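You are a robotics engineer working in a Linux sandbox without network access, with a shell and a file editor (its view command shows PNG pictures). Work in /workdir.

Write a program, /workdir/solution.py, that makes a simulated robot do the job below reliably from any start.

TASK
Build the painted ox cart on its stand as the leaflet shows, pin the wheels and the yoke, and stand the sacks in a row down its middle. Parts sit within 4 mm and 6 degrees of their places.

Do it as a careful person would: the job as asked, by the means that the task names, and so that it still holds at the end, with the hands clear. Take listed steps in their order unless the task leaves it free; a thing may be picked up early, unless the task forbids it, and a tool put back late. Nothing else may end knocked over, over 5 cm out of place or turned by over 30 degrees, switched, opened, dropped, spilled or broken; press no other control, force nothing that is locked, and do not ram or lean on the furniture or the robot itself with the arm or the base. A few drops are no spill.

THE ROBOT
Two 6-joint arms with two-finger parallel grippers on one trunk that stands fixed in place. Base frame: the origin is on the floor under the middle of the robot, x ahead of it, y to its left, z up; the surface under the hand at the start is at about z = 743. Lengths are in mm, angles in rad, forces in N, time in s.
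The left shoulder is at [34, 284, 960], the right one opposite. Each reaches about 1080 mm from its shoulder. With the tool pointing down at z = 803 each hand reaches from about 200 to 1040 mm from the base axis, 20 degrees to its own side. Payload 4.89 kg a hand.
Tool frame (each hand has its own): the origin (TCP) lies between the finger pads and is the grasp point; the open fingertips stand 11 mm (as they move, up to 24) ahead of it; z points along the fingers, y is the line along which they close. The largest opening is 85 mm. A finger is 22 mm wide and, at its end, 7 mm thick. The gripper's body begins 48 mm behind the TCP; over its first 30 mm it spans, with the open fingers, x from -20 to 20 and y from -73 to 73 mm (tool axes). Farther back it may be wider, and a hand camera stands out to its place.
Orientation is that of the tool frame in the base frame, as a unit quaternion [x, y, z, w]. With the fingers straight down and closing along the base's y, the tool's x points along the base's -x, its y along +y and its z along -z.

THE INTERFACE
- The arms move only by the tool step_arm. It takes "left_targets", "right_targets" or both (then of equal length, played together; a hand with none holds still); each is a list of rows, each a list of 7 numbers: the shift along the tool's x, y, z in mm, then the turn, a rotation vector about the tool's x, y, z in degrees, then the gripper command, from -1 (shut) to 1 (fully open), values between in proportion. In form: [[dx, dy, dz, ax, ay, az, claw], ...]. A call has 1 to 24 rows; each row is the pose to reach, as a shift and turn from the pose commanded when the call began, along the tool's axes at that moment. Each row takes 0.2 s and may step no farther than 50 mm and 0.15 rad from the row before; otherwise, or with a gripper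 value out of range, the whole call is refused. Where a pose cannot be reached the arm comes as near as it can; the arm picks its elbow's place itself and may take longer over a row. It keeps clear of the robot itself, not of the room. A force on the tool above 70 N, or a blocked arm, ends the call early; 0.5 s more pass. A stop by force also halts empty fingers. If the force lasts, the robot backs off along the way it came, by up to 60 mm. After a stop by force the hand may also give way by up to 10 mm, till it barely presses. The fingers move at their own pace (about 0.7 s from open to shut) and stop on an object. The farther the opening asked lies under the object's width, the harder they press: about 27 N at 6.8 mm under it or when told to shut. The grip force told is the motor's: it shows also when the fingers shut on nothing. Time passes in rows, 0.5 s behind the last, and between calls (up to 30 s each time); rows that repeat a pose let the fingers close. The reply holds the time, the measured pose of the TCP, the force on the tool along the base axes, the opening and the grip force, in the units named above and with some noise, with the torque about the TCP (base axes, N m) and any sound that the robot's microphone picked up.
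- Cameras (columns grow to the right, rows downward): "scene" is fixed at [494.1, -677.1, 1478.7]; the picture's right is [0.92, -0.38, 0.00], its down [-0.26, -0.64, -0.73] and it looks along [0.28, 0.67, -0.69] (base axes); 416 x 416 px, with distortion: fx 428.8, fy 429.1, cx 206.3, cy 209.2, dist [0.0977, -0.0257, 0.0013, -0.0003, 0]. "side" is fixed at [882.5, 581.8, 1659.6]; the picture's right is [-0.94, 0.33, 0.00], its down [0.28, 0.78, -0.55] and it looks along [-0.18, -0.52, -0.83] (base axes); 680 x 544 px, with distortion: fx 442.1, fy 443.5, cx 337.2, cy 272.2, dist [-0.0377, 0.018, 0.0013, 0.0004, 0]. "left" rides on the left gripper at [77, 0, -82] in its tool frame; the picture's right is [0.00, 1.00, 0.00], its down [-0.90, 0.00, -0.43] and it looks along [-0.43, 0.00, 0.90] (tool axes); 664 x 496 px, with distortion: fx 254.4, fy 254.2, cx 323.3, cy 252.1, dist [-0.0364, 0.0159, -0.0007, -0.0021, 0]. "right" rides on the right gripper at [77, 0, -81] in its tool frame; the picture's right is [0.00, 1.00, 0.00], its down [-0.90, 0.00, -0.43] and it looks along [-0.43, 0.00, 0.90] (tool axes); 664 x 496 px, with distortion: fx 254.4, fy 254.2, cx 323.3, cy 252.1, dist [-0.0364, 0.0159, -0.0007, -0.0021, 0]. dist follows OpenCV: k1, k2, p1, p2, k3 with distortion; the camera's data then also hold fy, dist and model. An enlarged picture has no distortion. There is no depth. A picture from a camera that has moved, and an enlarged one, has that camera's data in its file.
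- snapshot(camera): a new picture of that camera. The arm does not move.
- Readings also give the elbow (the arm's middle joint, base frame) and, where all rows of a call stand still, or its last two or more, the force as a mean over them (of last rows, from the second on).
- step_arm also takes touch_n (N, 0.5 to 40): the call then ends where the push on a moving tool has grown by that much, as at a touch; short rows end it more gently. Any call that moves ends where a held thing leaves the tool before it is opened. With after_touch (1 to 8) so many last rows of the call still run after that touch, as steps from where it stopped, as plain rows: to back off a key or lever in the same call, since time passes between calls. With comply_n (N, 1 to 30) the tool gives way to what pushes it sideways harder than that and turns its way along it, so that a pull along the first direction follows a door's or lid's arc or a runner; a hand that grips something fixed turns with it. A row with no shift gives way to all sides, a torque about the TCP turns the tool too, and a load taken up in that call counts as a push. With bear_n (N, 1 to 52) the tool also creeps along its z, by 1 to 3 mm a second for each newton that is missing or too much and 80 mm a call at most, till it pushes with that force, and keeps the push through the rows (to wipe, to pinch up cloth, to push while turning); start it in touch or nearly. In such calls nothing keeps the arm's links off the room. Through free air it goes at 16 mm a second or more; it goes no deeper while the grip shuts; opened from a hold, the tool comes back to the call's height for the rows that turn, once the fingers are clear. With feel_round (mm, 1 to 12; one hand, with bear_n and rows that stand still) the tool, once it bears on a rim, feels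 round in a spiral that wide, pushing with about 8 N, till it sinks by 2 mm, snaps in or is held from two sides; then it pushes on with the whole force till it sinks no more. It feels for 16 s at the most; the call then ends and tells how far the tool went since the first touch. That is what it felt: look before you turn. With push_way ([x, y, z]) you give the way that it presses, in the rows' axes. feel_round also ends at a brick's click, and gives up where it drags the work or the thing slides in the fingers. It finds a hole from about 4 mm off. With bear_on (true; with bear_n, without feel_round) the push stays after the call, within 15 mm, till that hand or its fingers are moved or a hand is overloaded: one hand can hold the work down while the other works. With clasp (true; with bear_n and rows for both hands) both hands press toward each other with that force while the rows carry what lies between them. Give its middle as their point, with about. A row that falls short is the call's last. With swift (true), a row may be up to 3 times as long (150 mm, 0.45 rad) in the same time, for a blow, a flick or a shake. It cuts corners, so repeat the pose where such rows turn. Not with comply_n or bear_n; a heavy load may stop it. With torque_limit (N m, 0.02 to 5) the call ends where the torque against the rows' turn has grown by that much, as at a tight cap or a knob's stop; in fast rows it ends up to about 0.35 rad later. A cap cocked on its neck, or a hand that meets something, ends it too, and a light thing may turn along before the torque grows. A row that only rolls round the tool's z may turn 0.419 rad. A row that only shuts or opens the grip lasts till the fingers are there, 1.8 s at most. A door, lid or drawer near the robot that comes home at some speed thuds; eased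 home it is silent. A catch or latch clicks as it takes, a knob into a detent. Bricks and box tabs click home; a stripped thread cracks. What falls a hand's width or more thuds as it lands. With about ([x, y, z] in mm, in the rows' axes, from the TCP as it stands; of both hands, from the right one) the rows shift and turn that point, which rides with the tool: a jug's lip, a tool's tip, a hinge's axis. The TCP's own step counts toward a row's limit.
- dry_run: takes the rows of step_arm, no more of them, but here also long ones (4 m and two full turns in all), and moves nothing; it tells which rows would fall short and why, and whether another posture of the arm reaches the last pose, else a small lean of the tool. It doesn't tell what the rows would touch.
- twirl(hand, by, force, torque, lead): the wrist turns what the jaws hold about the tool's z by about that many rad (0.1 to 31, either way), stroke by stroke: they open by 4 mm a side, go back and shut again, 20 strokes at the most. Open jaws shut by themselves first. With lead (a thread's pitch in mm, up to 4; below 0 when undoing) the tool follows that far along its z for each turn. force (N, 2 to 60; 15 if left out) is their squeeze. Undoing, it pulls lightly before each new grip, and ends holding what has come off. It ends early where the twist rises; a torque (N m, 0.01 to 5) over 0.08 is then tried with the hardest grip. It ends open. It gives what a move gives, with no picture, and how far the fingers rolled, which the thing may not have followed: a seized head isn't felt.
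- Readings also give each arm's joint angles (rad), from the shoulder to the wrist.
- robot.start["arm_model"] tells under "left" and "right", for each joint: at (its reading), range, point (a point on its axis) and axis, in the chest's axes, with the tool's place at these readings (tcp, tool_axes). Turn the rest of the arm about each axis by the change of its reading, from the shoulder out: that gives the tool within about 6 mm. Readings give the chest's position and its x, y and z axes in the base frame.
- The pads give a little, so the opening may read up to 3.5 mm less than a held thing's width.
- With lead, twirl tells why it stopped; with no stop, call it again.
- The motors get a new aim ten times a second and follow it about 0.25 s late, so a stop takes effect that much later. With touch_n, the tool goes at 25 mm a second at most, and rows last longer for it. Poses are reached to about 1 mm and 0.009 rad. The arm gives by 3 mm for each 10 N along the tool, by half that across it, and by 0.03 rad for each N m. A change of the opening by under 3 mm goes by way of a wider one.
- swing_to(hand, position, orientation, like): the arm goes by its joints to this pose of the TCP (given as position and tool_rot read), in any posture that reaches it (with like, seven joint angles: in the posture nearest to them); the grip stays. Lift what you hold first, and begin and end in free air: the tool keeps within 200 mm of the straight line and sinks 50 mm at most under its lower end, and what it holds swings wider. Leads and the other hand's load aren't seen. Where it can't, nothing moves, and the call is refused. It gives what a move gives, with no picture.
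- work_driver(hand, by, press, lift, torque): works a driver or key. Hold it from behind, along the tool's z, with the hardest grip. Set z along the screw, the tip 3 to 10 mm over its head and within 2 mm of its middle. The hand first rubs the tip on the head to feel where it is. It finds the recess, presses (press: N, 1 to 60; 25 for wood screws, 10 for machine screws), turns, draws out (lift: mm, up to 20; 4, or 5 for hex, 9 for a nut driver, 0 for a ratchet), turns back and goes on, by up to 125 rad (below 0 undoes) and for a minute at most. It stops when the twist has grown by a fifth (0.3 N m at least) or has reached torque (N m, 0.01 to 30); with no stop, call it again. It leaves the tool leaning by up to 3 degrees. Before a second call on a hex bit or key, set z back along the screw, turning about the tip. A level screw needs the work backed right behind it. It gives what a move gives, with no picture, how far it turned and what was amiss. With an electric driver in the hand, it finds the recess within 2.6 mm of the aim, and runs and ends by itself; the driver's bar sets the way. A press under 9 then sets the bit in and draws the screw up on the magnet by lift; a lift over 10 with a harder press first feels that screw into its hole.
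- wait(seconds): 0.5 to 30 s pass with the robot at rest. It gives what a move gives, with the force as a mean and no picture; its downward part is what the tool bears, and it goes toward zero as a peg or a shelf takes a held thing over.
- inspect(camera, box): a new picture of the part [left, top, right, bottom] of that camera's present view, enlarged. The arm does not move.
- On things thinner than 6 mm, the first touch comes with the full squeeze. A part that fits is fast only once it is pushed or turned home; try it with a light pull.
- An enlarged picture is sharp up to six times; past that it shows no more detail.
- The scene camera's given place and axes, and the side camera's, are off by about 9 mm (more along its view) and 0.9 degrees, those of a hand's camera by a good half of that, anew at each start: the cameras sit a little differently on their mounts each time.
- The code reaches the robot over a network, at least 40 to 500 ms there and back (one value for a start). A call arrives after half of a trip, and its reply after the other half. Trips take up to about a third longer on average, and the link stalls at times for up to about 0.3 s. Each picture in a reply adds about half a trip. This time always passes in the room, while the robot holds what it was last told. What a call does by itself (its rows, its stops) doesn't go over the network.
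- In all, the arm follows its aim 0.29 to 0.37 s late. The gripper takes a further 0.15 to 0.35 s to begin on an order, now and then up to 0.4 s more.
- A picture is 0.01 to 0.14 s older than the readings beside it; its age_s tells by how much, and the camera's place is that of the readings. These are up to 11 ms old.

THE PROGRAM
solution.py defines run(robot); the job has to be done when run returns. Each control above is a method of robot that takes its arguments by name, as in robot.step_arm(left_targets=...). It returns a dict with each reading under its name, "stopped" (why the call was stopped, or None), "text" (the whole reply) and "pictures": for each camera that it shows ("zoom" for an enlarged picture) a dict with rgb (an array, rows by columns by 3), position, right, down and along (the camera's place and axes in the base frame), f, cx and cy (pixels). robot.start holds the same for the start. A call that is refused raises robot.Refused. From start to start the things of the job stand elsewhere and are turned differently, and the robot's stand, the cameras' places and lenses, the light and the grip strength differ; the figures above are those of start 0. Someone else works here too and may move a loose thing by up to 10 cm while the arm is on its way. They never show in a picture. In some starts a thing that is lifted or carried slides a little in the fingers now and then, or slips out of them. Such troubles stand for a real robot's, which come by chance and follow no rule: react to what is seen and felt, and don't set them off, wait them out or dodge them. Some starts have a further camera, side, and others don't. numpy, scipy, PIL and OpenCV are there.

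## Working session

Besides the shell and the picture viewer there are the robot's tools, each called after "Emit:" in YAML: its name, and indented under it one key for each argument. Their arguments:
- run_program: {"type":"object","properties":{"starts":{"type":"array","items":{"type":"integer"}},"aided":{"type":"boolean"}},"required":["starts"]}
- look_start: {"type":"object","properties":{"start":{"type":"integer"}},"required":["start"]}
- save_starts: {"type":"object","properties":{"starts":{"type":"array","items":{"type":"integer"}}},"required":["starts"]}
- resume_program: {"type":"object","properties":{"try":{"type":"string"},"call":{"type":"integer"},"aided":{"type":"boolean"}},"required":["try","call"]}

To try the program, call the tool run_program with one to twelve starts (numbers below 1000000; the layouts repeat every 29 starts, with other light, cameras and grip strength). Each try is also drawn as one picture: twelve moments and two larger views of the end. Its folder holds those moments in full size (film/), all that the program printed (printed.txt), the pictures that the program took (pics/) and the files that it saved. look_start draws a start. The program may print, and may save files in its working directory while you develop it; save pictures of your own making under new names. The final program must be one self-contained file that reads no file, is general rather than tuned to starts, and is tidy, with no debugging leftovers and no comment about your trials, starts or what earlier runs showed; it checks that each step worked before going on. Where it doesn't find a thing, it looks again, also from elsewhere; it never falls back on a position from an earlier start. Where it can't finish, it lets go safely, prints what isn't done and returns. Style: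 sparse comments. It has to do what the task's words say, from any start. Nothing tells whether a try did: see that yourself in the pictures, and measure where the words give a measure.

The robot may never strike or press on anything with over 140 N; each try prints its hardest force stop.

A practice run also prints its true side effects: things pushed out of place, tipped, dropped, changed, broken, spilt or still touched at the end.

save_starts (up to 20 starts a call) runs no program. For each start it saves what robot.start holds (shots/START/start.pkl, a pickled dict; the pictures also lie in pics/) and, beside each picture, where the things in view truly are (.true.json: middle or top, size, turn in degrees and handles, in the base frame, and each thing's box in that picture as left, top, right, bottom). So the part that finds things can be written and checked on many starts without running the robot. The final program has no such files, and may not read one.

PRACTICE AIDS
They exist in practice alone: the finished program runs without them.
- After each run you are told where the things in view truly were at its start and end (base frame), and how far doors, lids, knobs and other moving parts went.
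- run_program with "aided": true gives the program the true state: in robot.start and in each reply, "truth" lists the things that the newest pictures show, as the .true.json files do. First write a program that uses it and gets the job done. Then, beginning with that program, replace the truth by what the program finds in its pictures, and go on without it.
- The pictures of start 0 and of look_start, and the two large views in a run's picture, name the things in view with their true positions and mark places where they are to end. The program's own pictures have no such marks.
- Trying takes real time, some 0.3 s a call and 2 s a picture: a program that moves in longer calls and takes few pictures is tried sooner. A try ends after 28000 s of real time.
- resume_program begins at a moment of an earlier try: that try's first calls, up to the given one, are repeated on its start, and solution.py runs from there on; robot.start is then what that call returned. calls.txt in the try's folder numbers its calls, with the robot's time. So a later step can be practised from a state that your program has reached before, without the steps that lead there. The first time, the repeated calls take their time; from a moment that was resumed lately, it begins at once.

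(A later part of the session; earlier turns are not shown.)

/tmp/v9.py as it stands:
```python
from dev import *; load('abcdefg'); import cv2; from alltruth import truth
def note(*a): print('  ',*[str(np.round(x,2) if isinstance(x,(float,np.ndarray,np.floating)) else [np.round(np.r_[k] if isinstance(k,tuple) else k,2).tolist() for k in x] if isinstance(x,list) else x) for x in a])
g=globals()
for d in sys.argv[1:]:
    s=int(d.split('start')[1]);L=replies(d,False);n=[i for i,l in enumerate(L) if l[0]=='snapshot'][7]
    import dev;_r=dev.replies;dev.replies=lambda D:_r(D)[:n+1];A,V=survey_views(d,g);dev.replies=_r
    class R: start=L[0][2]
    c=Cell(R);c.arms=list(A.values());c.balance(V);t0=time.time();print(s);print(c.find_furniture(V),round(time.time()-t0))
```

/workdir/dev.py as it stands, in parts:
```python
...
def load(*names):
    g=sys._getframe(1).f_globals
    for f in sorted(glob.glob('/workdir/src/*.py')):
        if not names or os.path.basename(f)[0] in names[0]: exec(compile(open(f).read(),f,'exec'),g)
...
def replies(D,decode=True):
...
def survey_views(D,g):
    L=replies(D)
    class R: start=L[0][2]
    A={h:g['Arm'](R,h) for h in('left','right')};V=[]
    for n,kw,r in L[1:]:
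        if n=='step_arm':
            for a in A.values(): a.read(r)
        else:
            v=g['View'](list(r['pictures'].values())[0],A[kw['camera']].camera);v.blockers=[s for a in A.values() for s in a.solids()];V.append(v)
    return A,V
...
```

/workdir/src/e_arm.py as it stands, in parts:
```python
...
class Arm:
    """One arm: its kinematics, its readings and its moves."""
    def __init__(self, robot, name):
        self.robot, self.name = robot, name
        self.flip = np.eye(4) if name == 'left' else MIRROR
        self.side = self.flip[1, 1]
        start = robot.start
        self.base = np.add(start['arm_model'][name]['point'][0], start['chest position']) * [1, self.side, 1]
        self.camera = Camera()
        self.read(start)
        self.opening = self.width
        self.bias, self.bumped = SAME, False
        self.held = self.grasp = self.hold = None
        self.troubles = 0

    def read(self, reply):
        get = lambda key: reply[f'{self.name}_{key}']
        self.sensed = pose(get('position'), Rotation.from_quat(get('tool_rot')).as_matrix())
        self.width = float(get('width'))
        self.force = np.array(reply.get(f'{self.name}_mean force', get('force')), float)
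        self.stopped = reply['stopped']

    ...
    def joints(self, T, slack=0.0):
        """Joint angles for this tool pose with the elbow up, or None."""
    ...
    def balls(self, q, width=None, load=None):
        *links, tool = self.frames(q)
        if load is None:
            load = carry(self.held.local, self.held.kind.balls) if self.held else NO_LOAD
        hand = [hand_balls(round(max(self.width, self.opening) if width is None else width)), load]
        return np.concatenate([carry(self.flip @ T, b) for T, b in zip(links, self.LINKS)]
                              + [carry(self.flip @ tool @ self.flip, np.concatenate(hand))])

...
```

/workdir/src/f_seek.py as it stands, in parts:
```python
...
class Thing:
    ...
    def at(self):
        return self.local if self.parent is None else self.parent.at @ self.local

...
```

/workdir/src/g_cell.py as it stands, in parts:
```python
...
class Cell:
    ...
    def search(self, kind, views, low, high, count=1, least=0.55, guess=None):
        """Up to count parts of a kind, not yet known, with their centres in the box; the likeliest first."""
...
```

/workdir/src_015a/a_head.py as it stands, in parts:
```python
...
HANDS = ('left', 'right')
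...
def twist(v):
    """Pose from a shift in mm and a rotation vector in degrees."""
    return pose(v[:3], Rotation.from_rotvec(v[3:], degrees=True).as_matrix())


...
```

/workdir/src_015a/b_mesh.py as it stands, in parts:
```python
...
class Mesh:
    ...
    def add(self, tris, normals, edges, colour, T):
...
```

```bash
cd /workdir; (./py /tmp/v9.py runs/010_start{1,2,3,5,7,11,12,20,21} runs/013_start8 runs/015_start{4,6,10,18,27} > /tmp/v9.txt 2>&1 &) ; grep -v " seed " runs/015_start6/notes.txt | cut -c1-190 | sed -n '8,200p' | grep -vE "  fits| confirm| grip " | head -75
```

```text
35 121s == stake left 1.06 True [680 430 810] -> [874 158 898] z [0 0.26 -0.97] 6 8
37 128s sight stake 0.83 [-11.72 -0.14 0 -0.1 0.12 -1.83]
47 153s gauge 2 [0.73 0.94] in hand [0.97 0.96 -1.7 0.54 0.51 0.42] holder [-0.1 0.87 0.05]
50 156s gauge 2 [0.84 0.9] in hand [0.76 1.02 -1.95 0.57 0.39 0.46] holder [0.19 -0.1 0.06]
54 165s insert 0 off [-0.09 -0.04 0.24 0.33 0.03 -0.16] short 0.65 False then [-0.17 -0.07 -0 0.23 0.14 -0.03] [-0.3 -0.6 2.5]
58 170s == stake left 0.98 True [725 -77 810] -> [874 63 898] z [0.26 -0 -0.97] 6 10
62 182s sight stake 0.74 [0.62 -1.41 0 -0.1 0.07 0.14]
71 204s in hand 31 0.7 [-1.46 2.65 -0.12 22.9 -0.32 87]
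71 204s gauge 2 [0.69 0.89] in hand [-1.52 2.64 -0.02 22.95 -0.27 87] holder [0.19 0.02 -0.1]
71 204s mishap
72 209s onward left 2 28.32 None [738 -392 881]
78 234s in hand 31 0.68 [-2.66 2.32 -0.7 23.27 0.07 87]
86 259s onward right 1 11.24 [584 -426 753] None
96 289s   truth [577 -419 753] 70 90 off [-1.61 -0.47 1.14] tilt 90
96 289s close stake 2 [[[582 -426 754] [0.71 -0.71 0] [2.46 0.2]]]
96 289s looked for stake [[582 -426 754] [0.71 -0.71 0] [-2.12 0.54 1.14]]
96 289s == stake right 4.35 True [582 -426 754] -> [874 63 898] z [-0.5 0.5 -0.71] 6 35
99 299s sight stake 0.87 [1.33 0 0.46 -0 0.04 90]
99 299s mishap
103 308s   truth [577 -419 753] 70 90 off [-0.34 0.09 0.76] tilt 90
103 308s close stake 2 [[[583 -425 754] [0.71 -0.71 -0] [0.4 0.2]]]
103 308s looked for stake [[583 -425 754] [0.71 -0.71 -0] [-0.02 -0.06 -0.4]]
103 308s == stake right 1.47 True [724 -226 810] -> [874 63 898] z [0.5 -0.01 -0.87] 6 18
105 314s sight stake 0.87 [0.06 0.32 0.01 -0.15 0.02 -0.12]
114 337s gauge 2 [0.87 0.83] in hand [-0.15 0.36 -0.71 -0.21 0.42 0.12] holder [0.1 -0.46 0.09]
117 341s in hand 31 0.75 [-0.03 0.52 -1.14 -0.22 0.3 0.01]
117 341s gauge 2 [0.68 0.74] in hand [0.03 0.57 -1.17 -0.27 0.31 -0.14] holder [-0.04 0.16 0.08]
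122 352s insert 0 off [-0.07 -0.42 0.39 0.01 0.07 0.2] short 0.6 False then [-0.08 0.15 0.01 -0.1 0.07 0.2] [0.5 0.1 2.3]
126 357s == stake right 4.56 True [583 -425 754] -> [734 158 898] z [-0.5 0.5 -0.71] 6 33
129 367s sight stake 0.81 [0.03 0.22 0.09 0.02 -0 0.01]
140 398s gauge 2 [0.68 0.74] in hand [1.51 1.16 1.08 -0.17 -5.93 0.45] holder [-0.48 -0.16 -0.01]
144 403s gauge 2 [0.72 0.74] in hand [1.32 1.77 1.17 0.28 -5.7 0.29] holder [-0.19 0.16 -0.08]
147 407s gauge 2 [0.69 0.72] in hand [1.21 1.71 1.62 0.08 -5.4 0.01] holder [0.15 -0.26 -0.01]
152 416s insert 0 off [-1.23 -0.21 -0.28 0.11 0.04 -0.27] short 0.41 False then [-0.87 -0.16 0.07 0.11 0.25 -0.27] [-0.6 -0.9 2.4]
156 421s == stake left 0.59 True [674 292 810] -> [734 62 898] z [-0 -0 -1] 6 1
158 427s sight stake 0.87 [0.08 1.06 -0.01 0.11 -0.14 -0.03]
171 462s gauge 2 [0.73 0.78] in hand [-1.2 1.66 -0.29 0.3 0.34 0.34] holder [0.34 0.63 0.02]
174 466s gauge 2 [0.71 0.81] in hand [-0.92 1.74 -0.38 0.44 0.31 0.4] holder [-0.18 -0.03 -0.07]
179 476s insert 0 off [0.35 -0.39 -0.27 0.1 0.09 0.25] short 1.02 True then [-0.16 -0.22 0 0.1 0.09 0.25] [-0.5 0.6 0.5]
183 481s == gate left 2.32 True [776 -152 789] -> [875 110 891] z [-0.01 -0.5 -0.87] 6 3
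186 491s sight gate 0.72 [-1.68 0.07 0 -0.1 -0.12 -0.45]
195 512s gauge 2 [0.86 0.77 0.44 0.86] in hand [0.21 -0.28 -0.1 -0.14 0.23 -0.07] holder [-0.23 -0.9 -0.02]
198 515s gauge 2 [0.79 0.62 0.53 0.85] in hand [-0.28 -0.17 0.24 -0.01 0.32 -0.05] holder [-0.13 -0.37 0.08]
204 529s insert 0 off [0.15 0.26 -0.13 0.17 -0.12 0.15] short 0.46 True then [-0.38 0.1 -0 0.17 0.03 0.15] [-0.4 -0.6 -0.4]
208 534s == gate left 0.79 True [730 364 789] -> [734 109 891] z [-0 -0 -1] 6 0
211 544s sight gate 0.73 [0.45 1.64 -0 0.11 -0.1 0.4]
224 580s gauge 2 [0.91 0.78 0.88 0.81] in hand [0.75 -0.2 -0.45 -0.08 -0.09 0.25] holder [0.2 0.11 -0.1]
227 584s gauge 2 [0.82 0.8 0.89 0.84] in hand [0.86 -0.14 -0.09 0.05 -0.17 0.16] holder [0.05 0.16 0.01]
233 598s insert 0 off [0.54 -0.37 -0.34 -0.02 -0.01 0.18] short 0.56 True then [0.74 0.26 -0 -0.02 -0.01 0.18] [-0.4 0.1 1.6]
237 602s == side left 0.51 True [824 316 786] -> [805 157 888] z [0 0 -1] 6 0
239 609s sight side 0.72 [1 -0.53 0 -0.02 0.07 -0.03]
249 635s gauge 2 [0.76 0.85 0.65 0.76] in hand [0.69 0.43 -1.06 -0.46 -0.33 0.18] holder [-0.41 1.1 0.09]
252 639s gauge 2 [0.74 0.86 0.74 0.72] in hand [0.67 0.6 -0.98 -0.08 -0.26 0.12] holder [-0.05 0.27 0.04]
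258 652s insert 0 off [-0.34 -0.81 -0.45 0.09 -0.08 -0.26] short 0.65 True then [-0.22 -0.6 0 0.09 -0.08 -0.26] [-0.1 0.8 -0.7]
262 657s == side right 1.15 True [875 -111 786] -> [804 62 888] z [0.26 -0 -0.97] 6 1
265 667s sight side 0.83 [-0.04 2.12 0 -0.05 -0.13 0.2]
275 694s gauge 2 [0.71 0.8 0.79 0.82] in hand [-0.57 0.07 -0.81 0.38 0.1 0.22] holder [-0.3 -0.24 0.04]
278 697s in hand 22 0.65 [-0.42 0.06 -0.62 0.63 0.05 0.2]
278 697s gauge 2 [0.56 0.84 0.68 0.79] in hand [-0.06 0.04 -0.69 0.67 0.04 0.21] holder [0.12 -0.03 -0.09]
284 712s insert 0 off [-0.07 0.67 0.33 0.4 0.11 -0.18] short -0.07 False then [0.04 0.54 -0 0.4 0.11 -0.18] [0.4 -0.3 2.2]
288 717s == wheel left 1.49 True [830 410 816] -> [804 178 828] z [-0.03 -0.82 -0.57] 6 2
291 727s sight wheel 0.64 [-0 1.6 1.39 -0.08 0.39 0.03]
300 749s in hand 21 0.68 [0.18 0.49 1.83 0.42 -0.36 -0.26]
300 749s gauge 2 [0.67 0.65] in hand [-0.09 0.87 2.15 0.53 -0.51 -0.37] holder [0.02 0.18 0.12]
303 754s in hand 21 0.67 [0.26 0.6 1.82 0.39 -0.89 -0.22]
303 754s gauge 2 [0.79 0.69] in hand [-0.04 1.44 1.92 0.47 -0.84 -0.33] holder [-0.2 0.08 0]
306 763s insert 0 off [-0.15 0.06 -0.17 0.45 0.09 0.17] short 12.63 True then [0.79 -0.14 0.03 0.45 -0.13 0.17] [-0.2 0 -2.3]
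307 766s push 0.83 True [1.1 0.7 0.9]
311 771s == wheel right 1.59 True [874 -204 816] -> [804 43 828] z [0.02 0.82 -0.57] 6 2
313 776s mishap
313 776s == wheel right 1.59 True [874 -204 816] -> [804 43 828] z [0.02 0.82 -0.57] 6 2
315 779s mishap
315 779s == wheel right 1.59 True [874 -204 816] -> [804 43 828] z [0.02 0.82 -0.57] 6 2
317 782s mishap
317 782s == wheel right 1.59 True [874 -204 816] -> [804 43 828] z [0.02 0.82 -0.57] 6 2
```

```bash
cd /workdir; ./py - <<'E'
from dev import *; load('abcde')
L=replies('runs/015_start6',False)
class R: start=L[0][2]
a=Arm(R,'right')
for i in range(309,316):
    n,kw,r=L[i]
    if n!='step_arm': continue
    T0=a.at.copy() if i>309 else None
    a.read(r);print(i,list(kw),len(list(kw.values())[0]),r['stopped'],a.at[:3,3],a.at[:3,2],'q',np.array(r['right_joint angles']),'mine',a.q)
    if T0 is not None and 'right_targets' in kw: G=T0@twist(kw['right_targets'][-1][:6]);print('   goal',G[:3,3],G[:3,2],a.joints(G))
print(L[313][2]['text'][:900])
print(L[0][2]['arm_model']['right'])
E
cat /tmp/v9.txt | grep -E "^[0-9]|leaflet|True|False" | cut -c1-130 | paste - - - | cut -c1-150
```

```text
309 ['left_targets', 'comply_n'] 9 None [624.1 220.2 953.5] [ 0.83  0.   -0.55] q [0.87 0.87 0.   1.29 2.93 2.26 0.58] mine [0.87 0.87 1.29 2.93 2.26 0.58]
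312 ['right_targets'] 24 None [ 623.8  221.4 1023.6] [ 0.83  0.   -0.55] q [0.87 0.79 0.   1.24 2.8  2.26 0.58] mine [0.87 0.78 1.24 2.8  2.26 0.58]
   goal [ 844.49 -152.18 1011.81] [-0.06  0.52 -0.85] [0.01 0.82 0.83 1.58 1.02 1.04]
313 ['right_targets'] 16 None [ 623.9  221.4 1023.6] [ 0.83  0.   -0.55] q [0.87 0.79 0.   1.24 2.8  2.26 0.58] mine [0.87 0.78 1.24 2.8  2.26 0.58]
   goal [ 773.73  155.97 1150.07] [ 0.59  0.25 -0.77] [0.56 0.74 0.83 2.26 1.67 0.89]
314 ['right_targets'] 24 None [ 623.9  221.4 1023.6] [ 0.83  0.   -0.55] q [0.87 0.79 0.   1.24 2.8  2.26 0.58] mine [0.87 0.78 1.24 2.8  2.26 0.58]
   goal [ 848.06 -173.38 1026.58] [-0.07  0.58 -0.81] [-0.03  0.81  0.8   1.51  0.96  1.07]
315 ['right_targets'] 15 None [ 623.9  221.4 1023.7] [ 0.83  0.   -0.55] q [0.87 0.79 0.   1.24 2.8  2.26 0.58] mine [0.87 0.78 1.24 2.8  2.26 0.58]
   goal [ 782.72  172.31 1143.02] [ 0.63  0.21 -0.75] [0.59 0.81 0.75 2.26 1.75 0.83]
time: 775.7
left_position: [806.5, 266.3, 871.9]
left_tool_rot: [-0.62, 0.631, -0.327, -0.334]
left_force: [-0.3, 0.1, -0.4]
left_wrist_torque: [0.0, -0.02, 0.03]
left_width: 40.3
left_grasp_force: 0.1
left_joint angles: [-0.241, 0.824, 0.0, 1.297, 1.761, 0.648, 1.133]
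left_elbow: [364.6, 488.1, 1249.0]
right_position: [623.9, 221.4, 1023.6]
right_tool_rot: [-0.003, 0.881, 0.0, 0.473]
right_force: [0.7, 0.2, 0.4]
right_wrist_torque: [-0.03, 0.02, -0.02]
right_width: 40.0
right_grasp_force: 0.1
right_joint angles: [0.873, 0.785, 0.0, 1.243, 2.798, 2.262, 0.578]
right_elbow: [246.5, -186.4, 1263.3]
right hand out of reach, approached as far as the arm can: row 1 (row 1: the arm would meet the other arm; short by 25.0 mm and 0.105 rad)
right joints allow a turn about the tool's z of: [2.443, -3.491]
chest position: [0.1, -0.1, 960.0]
chest axes: [[1.0, 0.0, 0.0], [0.0, 1.0, 0.0], [0.0, 0.0,
{'at': [0.18797, 0.01833, 0.0, 1.61635, 1.63572, 1.56975, 0.1885], 'range': [[-2.96706, 2.96706], [-1.65806, 1.95477], [0.0, 0.0], [0.03491, 2.86234], [-1.15192, 4.76475], [-2.96706, 2.96706], [-3.05433, 3.05433]], 'point': [[60.0, -420.0, 0.0], [34.2, -284.4, 0.0], [34.2, -284.4, 0.0], [66.4, -411.7, 424.9], [450.7, -338.6, 399.9], [427.0, -213.8, 399.9], [525.3, -195.0, 300.0]], 'axis': [[0.0, 0.0, 1.0], [-0.1868, 0.9824, 0.0], [0.0, 0.0, 0.0], [-0.1868, 0.9824, 0.0], [0.1868, -0.9824, 0.0], [-0.9824, -0.1868, -0.001], [0.0008, 0.0012, -1.0]], 'slides': [False, False, False, False, False, False, False], 'tcp': [525.4, -194.9, 157.9], 'tool_axes': [[-1.0, 0.0006, -0.0008], [0.0006, 1.0, 0.0012], [0.0008, 0.0012, -1.0]]}
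```

```bash
cd /workdir; cat > /tmp/oor.py <<'E'
from dev import *; load('abcde'); import re
for d in sys.argv[1:]:
  L=replies(d,False);seen=set()
  class R: start=L[0][2]
  A={h:Arm(R,h) for h in HANDS}
  for i,(n,kw,r) in enumerate(L[1:],1):
    if n!='step_arm': continue
    h='left' if 'left_targets' in kw else 'right';a=A[h];o=A['right' if h=='left' else 'left'];T0=a.at.copy()
    for x in A.values(): x.read(r)
    m=re.search(r'hand out of reach.*?\(row (\d+): (.*)',r['text'])
    if m:
        k=int(m[1]);key=tuple(a.at[:3,3].round(-1))
        if key in seen: continue
        seen.add(key);G=T0@twist(kw[h+'_targets'][k-1][:6]);q=a.joints(G,1)
        if q is None: print(d[5:],i,m[2][:90],'no ik');continue
        b1,b2=a.balls(q),o.balls(o.q);D=distance.cdist(b1[:,:3],b2[:,:3])-b1[:,3:]-b2[:,3];u,v=np.unravel_index(D.argmin(),D.shape)
        ends=np.cumsum([len(k) for k in Arm.LINKS]);nm=lambda u:['upper','fore','wrist','hand'][np.searchsorted(ends,u,'right')]+str(u)
        print(d[5:],i,h,m[2][:80],'gap',D.min().round(),nm(u),nm(v),q)
E
./py /tmp/oor.py runs/013* runs/014* runs/015*; cat /tmp/v9.txt | grep -E "^[0-9]|leaflet|True|False" | cut -c1-130 | paste - - - | cut -c1-150
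```

```text
Traceback (most recent call last):
  File "/tmp/oor.py", line 4, in <module>
    class R: start=L[0][2]
  File "/tmp/oor.py", line 4, in R
    class R: start=L[0][2]
                   ~^^^
IndexError: list index out of range
```

```bash
cd /workdir; ./py /tmp/oor.py runs/014* runs/015*; cat /tmp/v9.txt | head; ps aux | grep -E "v9|mockp" | head -3; wc -l /tmp/m2.txt
```

```text
014_start20 76 right the arm would meet the other arm; short by 14.0 mm and 0.122 rad) gap 41.0 upper6 wrist28 [-0.31  0.86  0.93  1.28  1.09  1.79]
014_start20 1446 left the arm would meet the other arm; short by 12.0 mm and 0.105 rad) gap 36.0 upper6 wrist28 [-0.23  0.89  0.9   0.89  0.61  1.95]
014_start20 1448 right the arm would meet the other arm; short by 10.0 mm and 0.0 rad) gap 41.0 wrist28 upper6 [0.86 0.73 1.22 1.97 2.56 1.54]
014_start21 1344 right the arm would meet the other arm; short by 7.0 mm and 0.017 rad) gap 26.0 wrist28 upper7 [0.8  0.85 1.05 2.71 2.21 0.51]
014_start21 5240 left the arm would meet the other arm; short by 2.0 mm and 0.07 rad) gap 38.0 wrist28 upper7 [ 0.8   0.79  1.23  2.37  1.77 -0.96]
014_start3 502 left the arm would meet the other arm; short by 7.0 mm and 0.052 rad) gap 34.0 wrist28 upper6 [0.85 0.73 1.5  3.02 2.24 0.55]
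015_start10 318 right the arm would meet the other arm; short by 7.0 mm and 0.035 rad) gap 32.0 wrist28 upper7 [0.87 0.67 1.23 2.67 2.26 0.57]
015_start10 327 left the arm would meet the robot's body; short by 1.0 mm and 0.0 rad) gap 33.0 upper7 wrist28 [-0.21  0.83  1.44  2.04  0.62  1.3 ]
015_start10 337 left the arm would meet the robot's body; short by 0.0 mm and 0.0 rad) gap 34.0 upper7 wrist28 [-0.21  0.83  1.44  2.04  0.62  1.29]
015_start10 343 left the arm would meet the robot's body; short by 1.0 mm and 0.0 rad) gap 33.0 upper7 wrist28 [-0.21  0.84  1.43  2.03  0.62  1.29]
015_start10 344 left the arm would meet the robot's body; short by 1.0 mm and 0.0 rad) gap 32.0 upper7 wrist28 [-0.2   0.84  1.42  2.03  0.62  1.29]
015_start10 351 left the arm would meet the robot's body; short by 1.0 mm and 0.0 rad) gap 33.0 upper7 wrist28 [-0.21  0.83  1.43  2.03  0.62  1.29]
015_start10 353 left the arm would meet the robot's body; short by 2.0 mm and 0.0 rad) gap 31.0 upper7 wrist28 [-0.2   0.84  1.43  2.04  0.62  1.29]
015_start10 369 left the arm would meet the robot's body; short by 2.0 mm and 0.0 rad) gap 32.0 upper7 wrist28 [-0.21  0.85  1.42  2.02  0.59  1.28]
015_start27 574 left the arm would meet the other arm; short by 5.0 mm and 0.105 rad) gap 42.0 wrist28 upper6 [0.81 0.67 1.36 1.78 2.18 1.75]
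015_start6 312 right the arm would meet the other arm; short by 19.0 mm and 0.0 rad) gap 33.0 wrist28 upper6 [0.87 0.76 1.23 2.76 2.26 0.58]
agent     3241  0.0  0.0   7696  3272 ?        SN   18:02   0:00 timeout 3000 ./py mockp.py 200 400
129 /tmp/m2.txt
```

```bash
cd /workdir; ./py summ.py 015_start27 | cut -c1-170; ./py summ.py 015_start10 | cut -c1-170;  ./py summ.py 015_start4 | cut -c1-170
```

```text
## runs/015_start27 ['611', '1516s'] The cart is built, pinned and loaded.
   225 side right 1.07 | insert 1 short 69 True 
   232 side right 1.07 | insert 2 short 0.28 True 
   343 832s pin left 26.27 | the grip on the pin is wrong.
   351 860s looked for pin [[908 184 749] [-0.98 -0.18 -0.01] [-8.12 -12.41 -0.23]]
   372 935s looked for pin [[563 492 749] [0.71 0.71 -0] [0.55 2.36 0.12]]
   385 pin left 6.48 | gauge 2 0.79 0.76 [3.3, 0.45, 0.21, -0.02, -0.34, 0.02]
   416 yoke left 2.92 | gauge 2 0.7 0.72 [2.82, 0.61, -0.81, 0.04, -0.14, 0.05]
   416 1042s yoke left 2.92 | the yoke cannot be put there as it is held.
   427 1072s looked for yoke [[553 481 757] [-0 0 1] [0.53 0.57 0.2]]
   494 sack left 1.87 | gauge 2 0.43 0.43 0.27 0.49 0.62 0.8 0.58 0.37 0.86 0.76 [-0.64, 1.3, -0.07, -0.13, 0.6, 0.04]
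   520 sack right 1.66 | gauge 2 0.43 0.64 0.61 0.38 0.85 0.69 0.72 0.69 0.77 0.57 [-0.26, 0.42, -0.6, -0.04, -0.37, 0.01]
   552 sack left 1.26 | gauge 2 0.41 0.9 0.62 0.76 0.76 0 0.49 0.49 0.76 0.8 [-0.79, 0.93, -0.12, -0.21, -0.13, -0.0]
   554 1369s sack left 1.26 | the sack is not seen in the hand.
   564 1385s sack left 1.26 | the sack is not seen in the hand.
   575 1413s looked for sack [[554 1.34 772] [-0 -0 1] [0.89 1.34 0.18]]
   589 sack left 1.25 | gauge 2 0.47 0.76 0.61 0.77 0.73 0 0.5 0.56 0.72 0.84 [-0.41, 1.35, 0.45, 0.22, 0.04, -0.0]
## runs/015_start10 ['641', '1188s'] The cart is built, pinned and loaded.
   92 stake left 0.55 | gauge 2 0.63 0.81 [2.73, 1.71, -0.69, 0.53, 0.09, 1.0]
   224 side left 0.51 | gauge 2 0.62 0.81 0.66 0.75 [1.35, 0.87, 17.04, -1.4, 0.18, -0.31]
   265 wheel right 1.59 | insert 1 short 45 True 
   271 wheel right 1.59 | insert 2 short 44 True 
   277 wheel right 1.59 | insert 3 short 44 True 
   283 wheel right 1.59 | insert 4 short 46 True 
   291 wheel right 1.59 | insert 5 short 44 True 
   297 wheel right 1.59 | insert 6 short 44 True 
   303 wheel right 1.59 | insert 7 short 0.1 True 
   337 wheel left 1.51 | insert 1 short 45 False 
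   343 wheel left 1.51 | insert 2 short 44 False 
   351 wheel left 1.51 | insert 3 short 43 False 
   359 wheel left 1.51 | insert 4 short 44 False 
   369 wheel left 1.51 | insert 5 short 40 False 
   377 wheel left 1.51 | insert 6 short 39 False 
   385 wheel left 1.51 | insert 7 short 39 False 
   393 wheel left 1.51 | insert 8 short 43 True 
   396 688s wheel left 1.51 | the wheel does not go in.
   421 738s pin right 3.48 | the pin is not where it was.
   431 759s examine pin 0.65 [-1.87 -1.65 -0.84 -1.48 1.77 0.01]
   446 pin left 7.37 | gauge 2 0.56 0.64 [-0.38, -0.35, 3.1, 0.2, -1.16, -0.14]
   520 yoke left 2.43 | insert 1 short -0.7 False 
   616 sack left 1.05 | gauge 2 0.49 0.88 0.71 0.44 0.84 0.36 0.65 0.43 0.53 0.67 [1.24, 0.35, -0.02, -0.1, -0.42, -0.0]
   638 1174s review sack 0.45 [0.68 -0.1 -0.48 -0.09 0.35 -0.01]
## runs/015_start4 ['492', '1048s'] The cart is built, pinned and loaded.
   177 gate left 1.15 | gauge 2 0.83 0.91 0.92 0.89 [-2.62, 0.43, -0.52, 0.08, 0.36, -0.56]
   291 wheel left 1.57 | insert 1 short 0.19 True 
   333 pin left 6.09 | gauge 2 0.61 0.83 [2.11, 0.37, 5.58, 0.04, -13.28, -0.04]
   378 yoke right 2.62 | insert 1 short 6.02 True 
   384 yoke right 2.62 | insert 2 short -0.08 False 
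```

```bash
cd /workdir; grep -c " ok " /tmp/m2.txt; grep -E "FAIL|!" /tmp/m2.txt | cut -c1-330; grep -E "RESCUE|DRAG" /tmp/m2.txt | grep -v -E "FAIL|!" | cut -c1-170
```

```text
126
210 L7 yoke FAIL 138s cpu35 [[723 108 766.] z[-0.3 -0.9 0 ]] take:ld hand hand hand hand letgo letgo letgo letgo letgo letgo !{'no clear way for the left arm': 4, 'there is no place to set the yoke down': 6}
216 L28 sack FAIL 625s cpu820 [[773 -28 883.] z[ 0.1 -1 -0 ]] take:ld put [[690 420 772.] z[-0 0 1.]] take:ld put [[690 520 772.] z[-0 0 1.]] take:ld put [[850 500 772.] z[-0 0 1.]] take:ld put [[790 420 772.] z[-0 0 1.]]
218 L16 sack ok 226s cpu38 [[ 820 -209 795.] z[-0.1 1  0 ]] take:rd hand hand hand hand letgo [[963 31 764.] z[-0.7 0.7 0.1]] take:lRESCUE put [[590 300 772.] z[-0 -0 1.]] take:lD !{'no clear way for the left arm': 4}
253 L16 gate FAIL 183s cpu58 [[ 922 -185 768.] z[ 0.8 0.3 -0.5]] take:ld hand hand hand hand hand letgo [[ 600 -440 704.] z[-0.8 0 -0.6]] !{'no clear way for the left arm': 4}
268 L19 sack ok 215s cpu43 [[835 258 795.] z[ 0.8 -0.6 -0 ]] take:ld hand hand hand hand letgo [[1097 -430 763.] z[ 0.9 0.4 -0 ]] take:rd hand put !{'no clear way for the right arm': 4}
286 L8 side FAIL 858s cpu66 [[951 -88 758.] z[-0.7 -0.7 0.1]] DRAG30 [[963 -65 758.] z[-0.6 -0.7 0.2]] DRAG30 [[963 -95 758.] z[-0.6 -0.7 0.2]] DRAG30 [[956 -65 757.] z[-0.7 -0.7 0.1]] DRAG30 [[956 -95 756.] z[-0.7 -0.7 0.1]] DRAG30 [[963 -67 758.] z[-0.6 -0.7 0.2]] DRAG30 [[963 -97 758.] z[-0.6 -0.7 0.2]]
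296 L2 wheel pin ok 216s cpu61 [[732 23 763.] z[ 0.7 -0.7 0 ]] take:rd put put put put letgo [[ 626 -401 749.] z[ 1 -0 0.]] take:lD !{'no clear way for the right arm': 4}
302 L23 yoke FAIL 155s cpu67 [[725 88 766.] z[ 0.8 0.5 -0 ]] DRAG30 [[746 67 766.] z[ 0.8 0.6 -0 ]] take:lRESCUE[18. 24.  0.] hand hand hand hand letgo letgo letgo letgo letgo !{'no clear way for the left arm': 4, 'there is no place to set the yoke down': 6}
202 L5 gate ok 196s cpu35 [[ 805 -123 760.] z[0.2 1 0 ]] DRAG210 [[ 595 -123 753.] z[0.2 1 0 ]] take:ld hand put
211 L4 side ok 229s cpu64 [[841 109 759.] z[0.1 0.8 0.5]] DRAG210 [[632 113 746.] z[0.2 1 0 ]] take:rd hand put
221 L10 side ok 222s cpu11 [[848 227 766.] z[-0  0.5 0.9]] take:lRESCUE hand hand put
238 L18 side ok 234s cpu37 [[730 115 746.] z[ 0 -1 0.]] DRAG150 [[585 76 746.] z[ 0 -1 0.]] take:rd hand put
243 L26 side ok 234s cpu31 [[949 -19 753.] z[-0  1  0.3]] DRAG30 [[956 -40 746.] z[-0.2 1  0 ]] DRAG30 [[968 -62 746.] z[-0.2 1  0 ]] take:rd hand put
254 L8 side ok 191s cpu8 [[995 -78 793.] z[ 0.1 1 -0.2]] DRAG30 [[ 996 -107 783.] z[0 1 0.]] take:rRESCUE hand put
255 L5 yoke pin ok 165s cpu9 [[793 93 752.] z[-0.5 0.7 -0.5]] DRAG210 [[587 90 749.] z[-0.6 0.8 0 ]] take:lD
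257 L21 yoke ok 213s cpu26 [[736 -55 766.] z[0.7 0.7 0 ]] DRAG60 [[678 -70 766.] z[0.7 0.7 0 ]] take:rd hand put
272 L3 side ok 243s cpu36 [[ 859 -169 754.] z[0 0.9 0.3]] DRAG210 [[ 649 -167 753.] z[0 1 0.3]] DRAG100 [[ 578 -237 746.] z[0 1 0.]] take:ld hand put
273 L4 stake ok 181s cpu8 [[754  4 767.] z[-0.4 -0.9 0 ]] DRAG100 [[682 78 764.] z[-0.4 -0.9 0.3]] take:lD
318 L3 sack ok 161s cpu11 [[ 764 -184 763.] z[-1 -0.1 -0 ]] DRAG30 [[ 735 -179 763.] z[-1 -0.1 -0 ]] take:rRESCUE put [[ 548 -100 772.] z[-0 0 1.]] take:rD
319 L26 stake ok 206s cpu12 [[859 52 767.] z[1 0.3 0 ]] take:lRESCUE[-29.  -8.   0.] put [[ 601 -386 753.] z[ 0.7 -0.7 0 ]] take:rD
320 L8 yoke pin ok 201s cpu11 [[622 56 749.] z[-1 -0 0.]] DRAG100 [[596 154 749.] z[-1 -0 0.]] take:lD
330 L14 sack ok 189s cpu12 [[ 797 -109 893.] z[-0.1 -0.8 0.6]] take:rRESCUE put [[ 590 -400 772.] z[ 0 -0 1.]] take:rD
```

```bash
cd /workdir; awk '$1>=240 && $1<=420' runs/015_start10/notes.txt | grep -vE " seed | fits" | cut -c1-200 | head -48; awk '$1>=270 && $1<=300' runs/015_start4/notes.txt | cut -c1-200|head -12
```

```text
241 483s confirm [0.51 0.83] [0.62 -2.24 0.48 -1.38 0.93 -0.49]
241 483s == wheel right 1.59 True [824 -238 816] -> [804 25.86 828] z [0.15 0.81 -0.57] 6 3
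243 488s sight wheel 0.67 [-0.02 -1.04 -0.03 -0.02 -0.01 -0.04]
246 495s grip 27.9 [0.09 0.15 -0.19 0.04 0.1 -0.31] [-0.06 -0.07 -0.11]
252 506s in hand 21 0.71 [0.82 0.06 -1.2 0.22 0.09 0.29]
252 506s gauge 2 [0.64 0.58] in hand [0.81 0.09 -1.2 0.3 0.1 0.21] holder [0.21 -0.59 0.03]
255 510s in hand 21 0.69 [1.45 -0.16 -1.13 0.22 0.11 0.31]
255 510s gauge 2 [0.58 0.55] in hand [1.24 -0.22 -0.6 0.33 0.3 0.23] holder [-0.16 0.26 0.04]
260 518s insert 0 off [0.3 -0.83 -0.03 0.04 0.02 0.03] short 44 True then [-0.86 0.15 0.02 0.15 0.13 -0.01] [0 -0.5 -0.9]
263 519s in hand 21 0.69 [1.1 0.04 -1.44 0.13 0.31 0.21]
263 519s gauge 2 [0.63 0.52] in hand [1.1 0.06 -1.46 0.2 0.31 0.14] holder [0.27 -0.32 0.01]
265 524s insert 1 off [0.08 -0.18 -0.12 0.24 0.14 -0.05] short 45 True then [-0.05 0.69 0.02 0.31 0.18 -0.02] [-1 -0.5 -0.3]
271 530s insert 2 off [-0.85 -0.18 -0.46 0.24 0.14 -0.05] short 44 True then [-0.25 0.87 0.02 0.31 0.18 -0.02] [-0.1 -0.7 -0.2]
277 537s insert 3 off [-0.36 0.28 -0.16 0.24 0.14 -0.05] short 44 True then [-0.55 1.08 0.02 0.31 0.18 -0.02] [-0.5 -1.5 -0.6]
283 544s insert 4 off [-0.23 -1.23 -0.16 0.24 0.14 -0.05] short 46 True then [0.87 -1.11 0.02 0.24 0.14 -0.05] [0.2 -0.4 -0.4]
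286 545s in hand 21 0.7 [1.03 -0.04 -1.38 0.21 0.33 0.3]
286 545s gauge 2 [0.63 0.55] in hand [1.03 -0.02 -1.37 0.28 0.33 0.2] holder [0.15 0.4 0.06]
291 553s insert 5 off [-0.21 -0.41 -0.2 0.08 0.19 -0.09] short 44 True then [-0.04 0.45 0.03 0.15 0.23 -0.05] [-0.9 -0.9 -0.3]
297 560s insert 6 off [-0.06 0.3 -0.34 0.08 0.19 -0.09] short 44 True then [-1.04 1.04 0.03 0.15 0.23 -0.05] [-1.2 -0.7 -0.1]
303 569s insert 7 off [-0.02 0.08 0.55 0.08 0.19 -0.09] short 0.1 True then [-0.2 0.98 0.03 0.05 0.26 -0.02] [-0.4 -1.2 -0.8]
307 574s confirm [0.76 0.56] [0.69 -0.68 -0.14 -0.29 0.05 0]
307 574s == wheel left 1.51 True [837 380 816] -> [799 161 828] z [-0 -0.82 -0.57] 6 2
310 581s sight wheel 0.65 [0.01 1.02 1.24 -0.22 0.34 0.05]
313 587s grip 28.2 [0.09 0.46 0.51 0.31 0.19 -0.04] [-0.89 0.24 0.26]
320 603s gauge 2 [0.81 0.61] in hand [0.02 -0.97 -0.32 -0.51 -0.64 0.36] holder [0.12 0.46 0.12]
323 606s gauge 2 [0.8 0.65] in hand [0.17 -0.98 -0 -0.53 -0.64 0.37] holder [0 0.29 -0.01]
327 611s insert 0 off [0.03 0.28 0.09 -0.15 0.04 0.02] short 45 False then [0.13 0.18 -0 -0.15 0.04 0.02] [-0.4 0.5 -1.1]
328 612s push 41 False [0.3 -0.2 -1.3]
329 613s push 41 False [0.1 -0.5 -0.5]
332 614s gauge 2 [0.74 0.64] in hand [-0.05 -1.05 -0.16 -0.47 -0.82 0.33] holder [-0.47 -0.12 -0.01]
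337 620s insert 1 off [0.46 0.73 0.69 -0.29 -0.13 -0.01] short 45 False then [0.16 0.94 0.02 -0.29 -0.13 -0.01] [0.5 -0.7 0.1]
338 621s push 45 False [-0.6 -0.2 -0.6]
339 622s push 45 False [0.4 -0.1 0]
343 627s insert 2 off [0.07 -0.14 0.21 0.15 -0.16 -0.06] short 44 False then [-0.31 -0.81 0.01 0.37 -0.16 0.01] [-1.5 1.4 -1.8]
344 628s push 41 False [-0.7 -0.8 -0.8]
345 629s push 41 False [-0.3 -0.2 -1.4]
351 636s insert 3 off [-0.42 0.18 0.16 0.19 -0.23 0.01] short 43 False then [0.01 0.04 0.02 0.26 -0.2 -0.02] [-0.2 -0.6 -0.4]
352 638s push 41 False [0.5 -0.9 -0.7]
353 638s push 40 False [-0.6 -0.1 -0.8]
359 646s insert 4 off [-0.1 -0.38 0.43 -0.37 0.42 -0.33] short 44 False then [-0.1 0.79 -0.04 -0.37 0.42 -0.33] [1.7 1.8 -1.3]
360 647s push 44 False [2.3 1.3 -0.5]
361 648s push 44 False [1.5 2.5 -0.2]
364 649s gauge 2 [0.72 0.68] in hand [0.83 -0.93 -0.27 -0.29 -2.27 0.2] holder [-0.15 -0.29 -0.03]
369 656s insert 5 off [-0.19 -0.92 0.11 -0.01 -0.12 0.28] short 40 False then [0.07 -0.65 0.03 0.02 -0.23 0.17] [-1 -0.9 -1.4]
370 657s push 40 False [-0.8 0.7 -1.8]
371 658s push 38 False [-1.5 1.3 -3.1]
377 665s insert 6 off [-0.89 0.13 0.52 0.19 -0.12 -0.02] short 39 False then [0.65 -0.61 0 0.38 -0.05 -0.02] [-1.1 0.8 -0.2]
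378 666s push 37 False [-0.8 0 -0.8]
270 594s grip 28.4 [1.02 0.22 -0.62 -0.11 -0.03 -0.22] [-0.12 0.16 -0.04]
277 613s gauge 2 [0.76 0.71] in hand [-1.16 0.45 0.85 -0.03 -0.04 0.02] holder [0.6 -0.07 0.01]
280 616s gauge 2 [0.73 0.74] in hand [-0.94 0.43 1.19 -0.15 -0.01 0.1] holder [-0.35 -0.01 0.05]
285 624s insert 0 off [-0.36 -0.73 -0.66 -0.19 -0.08 0.23] short 43 True then [-0.12 0.08 0.02 -0.16 -0.16 0.3] [0.5 -0.9 -1.1]
288 625s gauge 2 [0.76 0.73] in hand [-0.96 0.51 1.33 -0.05 0 0.04] holder [0.03 0.02 0.01]
291 633s insert 1 off [0.06 0.03 -0.16 -0.27 -0.15 0.31] short 0.19 True then [0.08 0.02 -0.02 -0.09 0.1 0.13] [-0.3 0.8 -1.4]
295 637s confirm [0.83 0.66] [0.75 0.12 0.5 0.04 0.04 0]
295 637s == pin right 6.29 True [626 234 750] -> [840 -128 843] z [0.3 0.64 -0.71] 6 5
297 645s sight pin 0.64 [0.02 0.13 -0.68 -2.2 0.03 -0]
300 652s grip 12.2 [0.29 -0.29 -0.56 0.32 -0.21 -0.13] [0.16 0.03 0.02]
```

```bash
cd /workdir && ls && wc -l src/* && cat /tmp/v9.txt | tail -30; cat build.sh
```

```text
__pycache__
alltruth.py
base.py
build.sh
calls.py
colours.pkl
dev.py
devlog.py
drops.py
ed.py
ev.py
fits_side.pkl
kin.py
mock.py
mockp.py
mont.py
phys.py
pics
py
rp.py
runs
sd.py
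search_index.pkl
shots
sl.py
solution.py
src
src_013
src_014
src_015a
st.py
start0
summ.py
wheels.py
xp.py
    86 src/a_head.py
    95 src/b_mesh.py
   181 src/c_view.py
   348 src/d_parts.py
   307 src/e_arm.py
   273 src/f_seek.py
   297 src/g_cell.py
   298 src/h_plan.py
   368 src/i_build.py
   316 src/j_run.py
  2569 total
   large [0.36, 0.39, 0.41, 0.41, 0.85]
   furniture [0.83, 0.82, 0.78, 0.74, 0.83, 0.65, 0.75, 0.81, 0.79, 0.81, 0.84, 0.74, 0.86] [[-4.3, -0.47, 0.38, -0.03, 0.07, 0.18], [-2.9, -2.76, -8.72, -0.08, -0.05, -0.13]]
   leaflet [[0.87, 997.79, 112.08], [0.51, 988.11, 221.54], [0.46, 992.16, 176.6], [0.46, 995.03, 143.94], [0.42, 1005.39, 27.13], [0.88, 997.82, 112.04]]
True 13
12
   large [0.29, 0.36, 0.37, 0.76, 0.95]
   large [0.37, 0.37, 0.4, 0.91, 0.91]
   large [0.37, 0.4, 0.4, 0.42, 0.91]
   furniture [0.87, 0.84, 0.87, 0.85, 0.84, 0.82, 0.81, 0.86, 0.91, 0.88, 0.9, 0.87, 0.85] [[1.36, -0.32, 13.88, 0.14, 0.23, -0.51], [-2.73, -4.3, 0.77, 0.17, 0.55, 0.31]]
   leaflet [[0.82, 1003.83, -80.68], [0.47, 1004.77, -20.12], [0.49, 1005.44, 27.48], [0.44, 1002.69, -165.93], [0.44, 1002.01, -223.58], [0.49, 1003.49, -108.91]]
True 13
20
   large [0.31, 0.4, 0.47, 0.48, 0.94]
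   large [0.32, 0.35, 0.38, 0.4, 0.9]
   large [0.36, 0.37, 0.41, 0.84, 0.84]
   furniture [0.84, 0.88, 0.86, 0.88, 0.81, 0.84, 0.75, 0.81, 0.77, 0.84, 0.82, 0.74, 0.75] [[2.82, 0.39, -4.25, -0.39, -0.01, 0.32], [1.32, -1.66, 2.48, 0.16, -0.1, -0.08]]
   leaflet [[0.89, 1014.51, -43.85], [0.51, 1017.0, 16.57], [0.56, 1019.04, 64.57], [0.51, 1008.73, -185.44], [0.5, 1011.54, -116.88], [0.5, 1013.01, -81.05]]
True 15
21
   large [0.28, 0.29, 0.29, 0.65, 0.89]
   large [0.29, 0.31, 0.32, 0.35, 0.82]
   large [0.3, 0.32, 0.36, 0.37, 0.82]
   furniture [0.8, 0.75, 0.73, 0.71, 0.76, 0.72, 0.68, 0.76, 0.79, 0.78, 0.82, 0.66, 0.76] [[1.33, -1.54, -1.38, 0.05, 0.47, 0.04], [1.44, 1.89, -1.04, -0.01, 0.13, -0.04]]
   leaflet [[0.88, 1016.08, -3.06], [0.47, 1017.08, 60.18], [0.41, 1017.98, 117.83], [0.43, 1015.42, -49.73], [0.38, 1014.75, -94.65], [0.88, 1016.1, -3.02]]
True 14
Traceback (most recent call last):
  File "/tmp/v9.py", line 5, in <module>
    s=int(d.split('start')[1]);L=replies(d,False);n=[i for i,l in enumerate(L) if l[0]=='snapshot'][7]
                                                    ~~~~~~~~~~~~~~~~~~~~~~~~~~~~~~~~~~~~~~~~~~~~~~~^^^
IndexError: list index out of range
#!/bin/bash
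# build.sh dev [extra.py] | final
cd /workdir
if [ "$1" = final ]; then cat src/*.py | grep -v '#dev$' > solution.py; else cat src/*.py $2 devlog.py > solution.py; fi
python3 -m py_compile solution.py && wc -l solution.py
```

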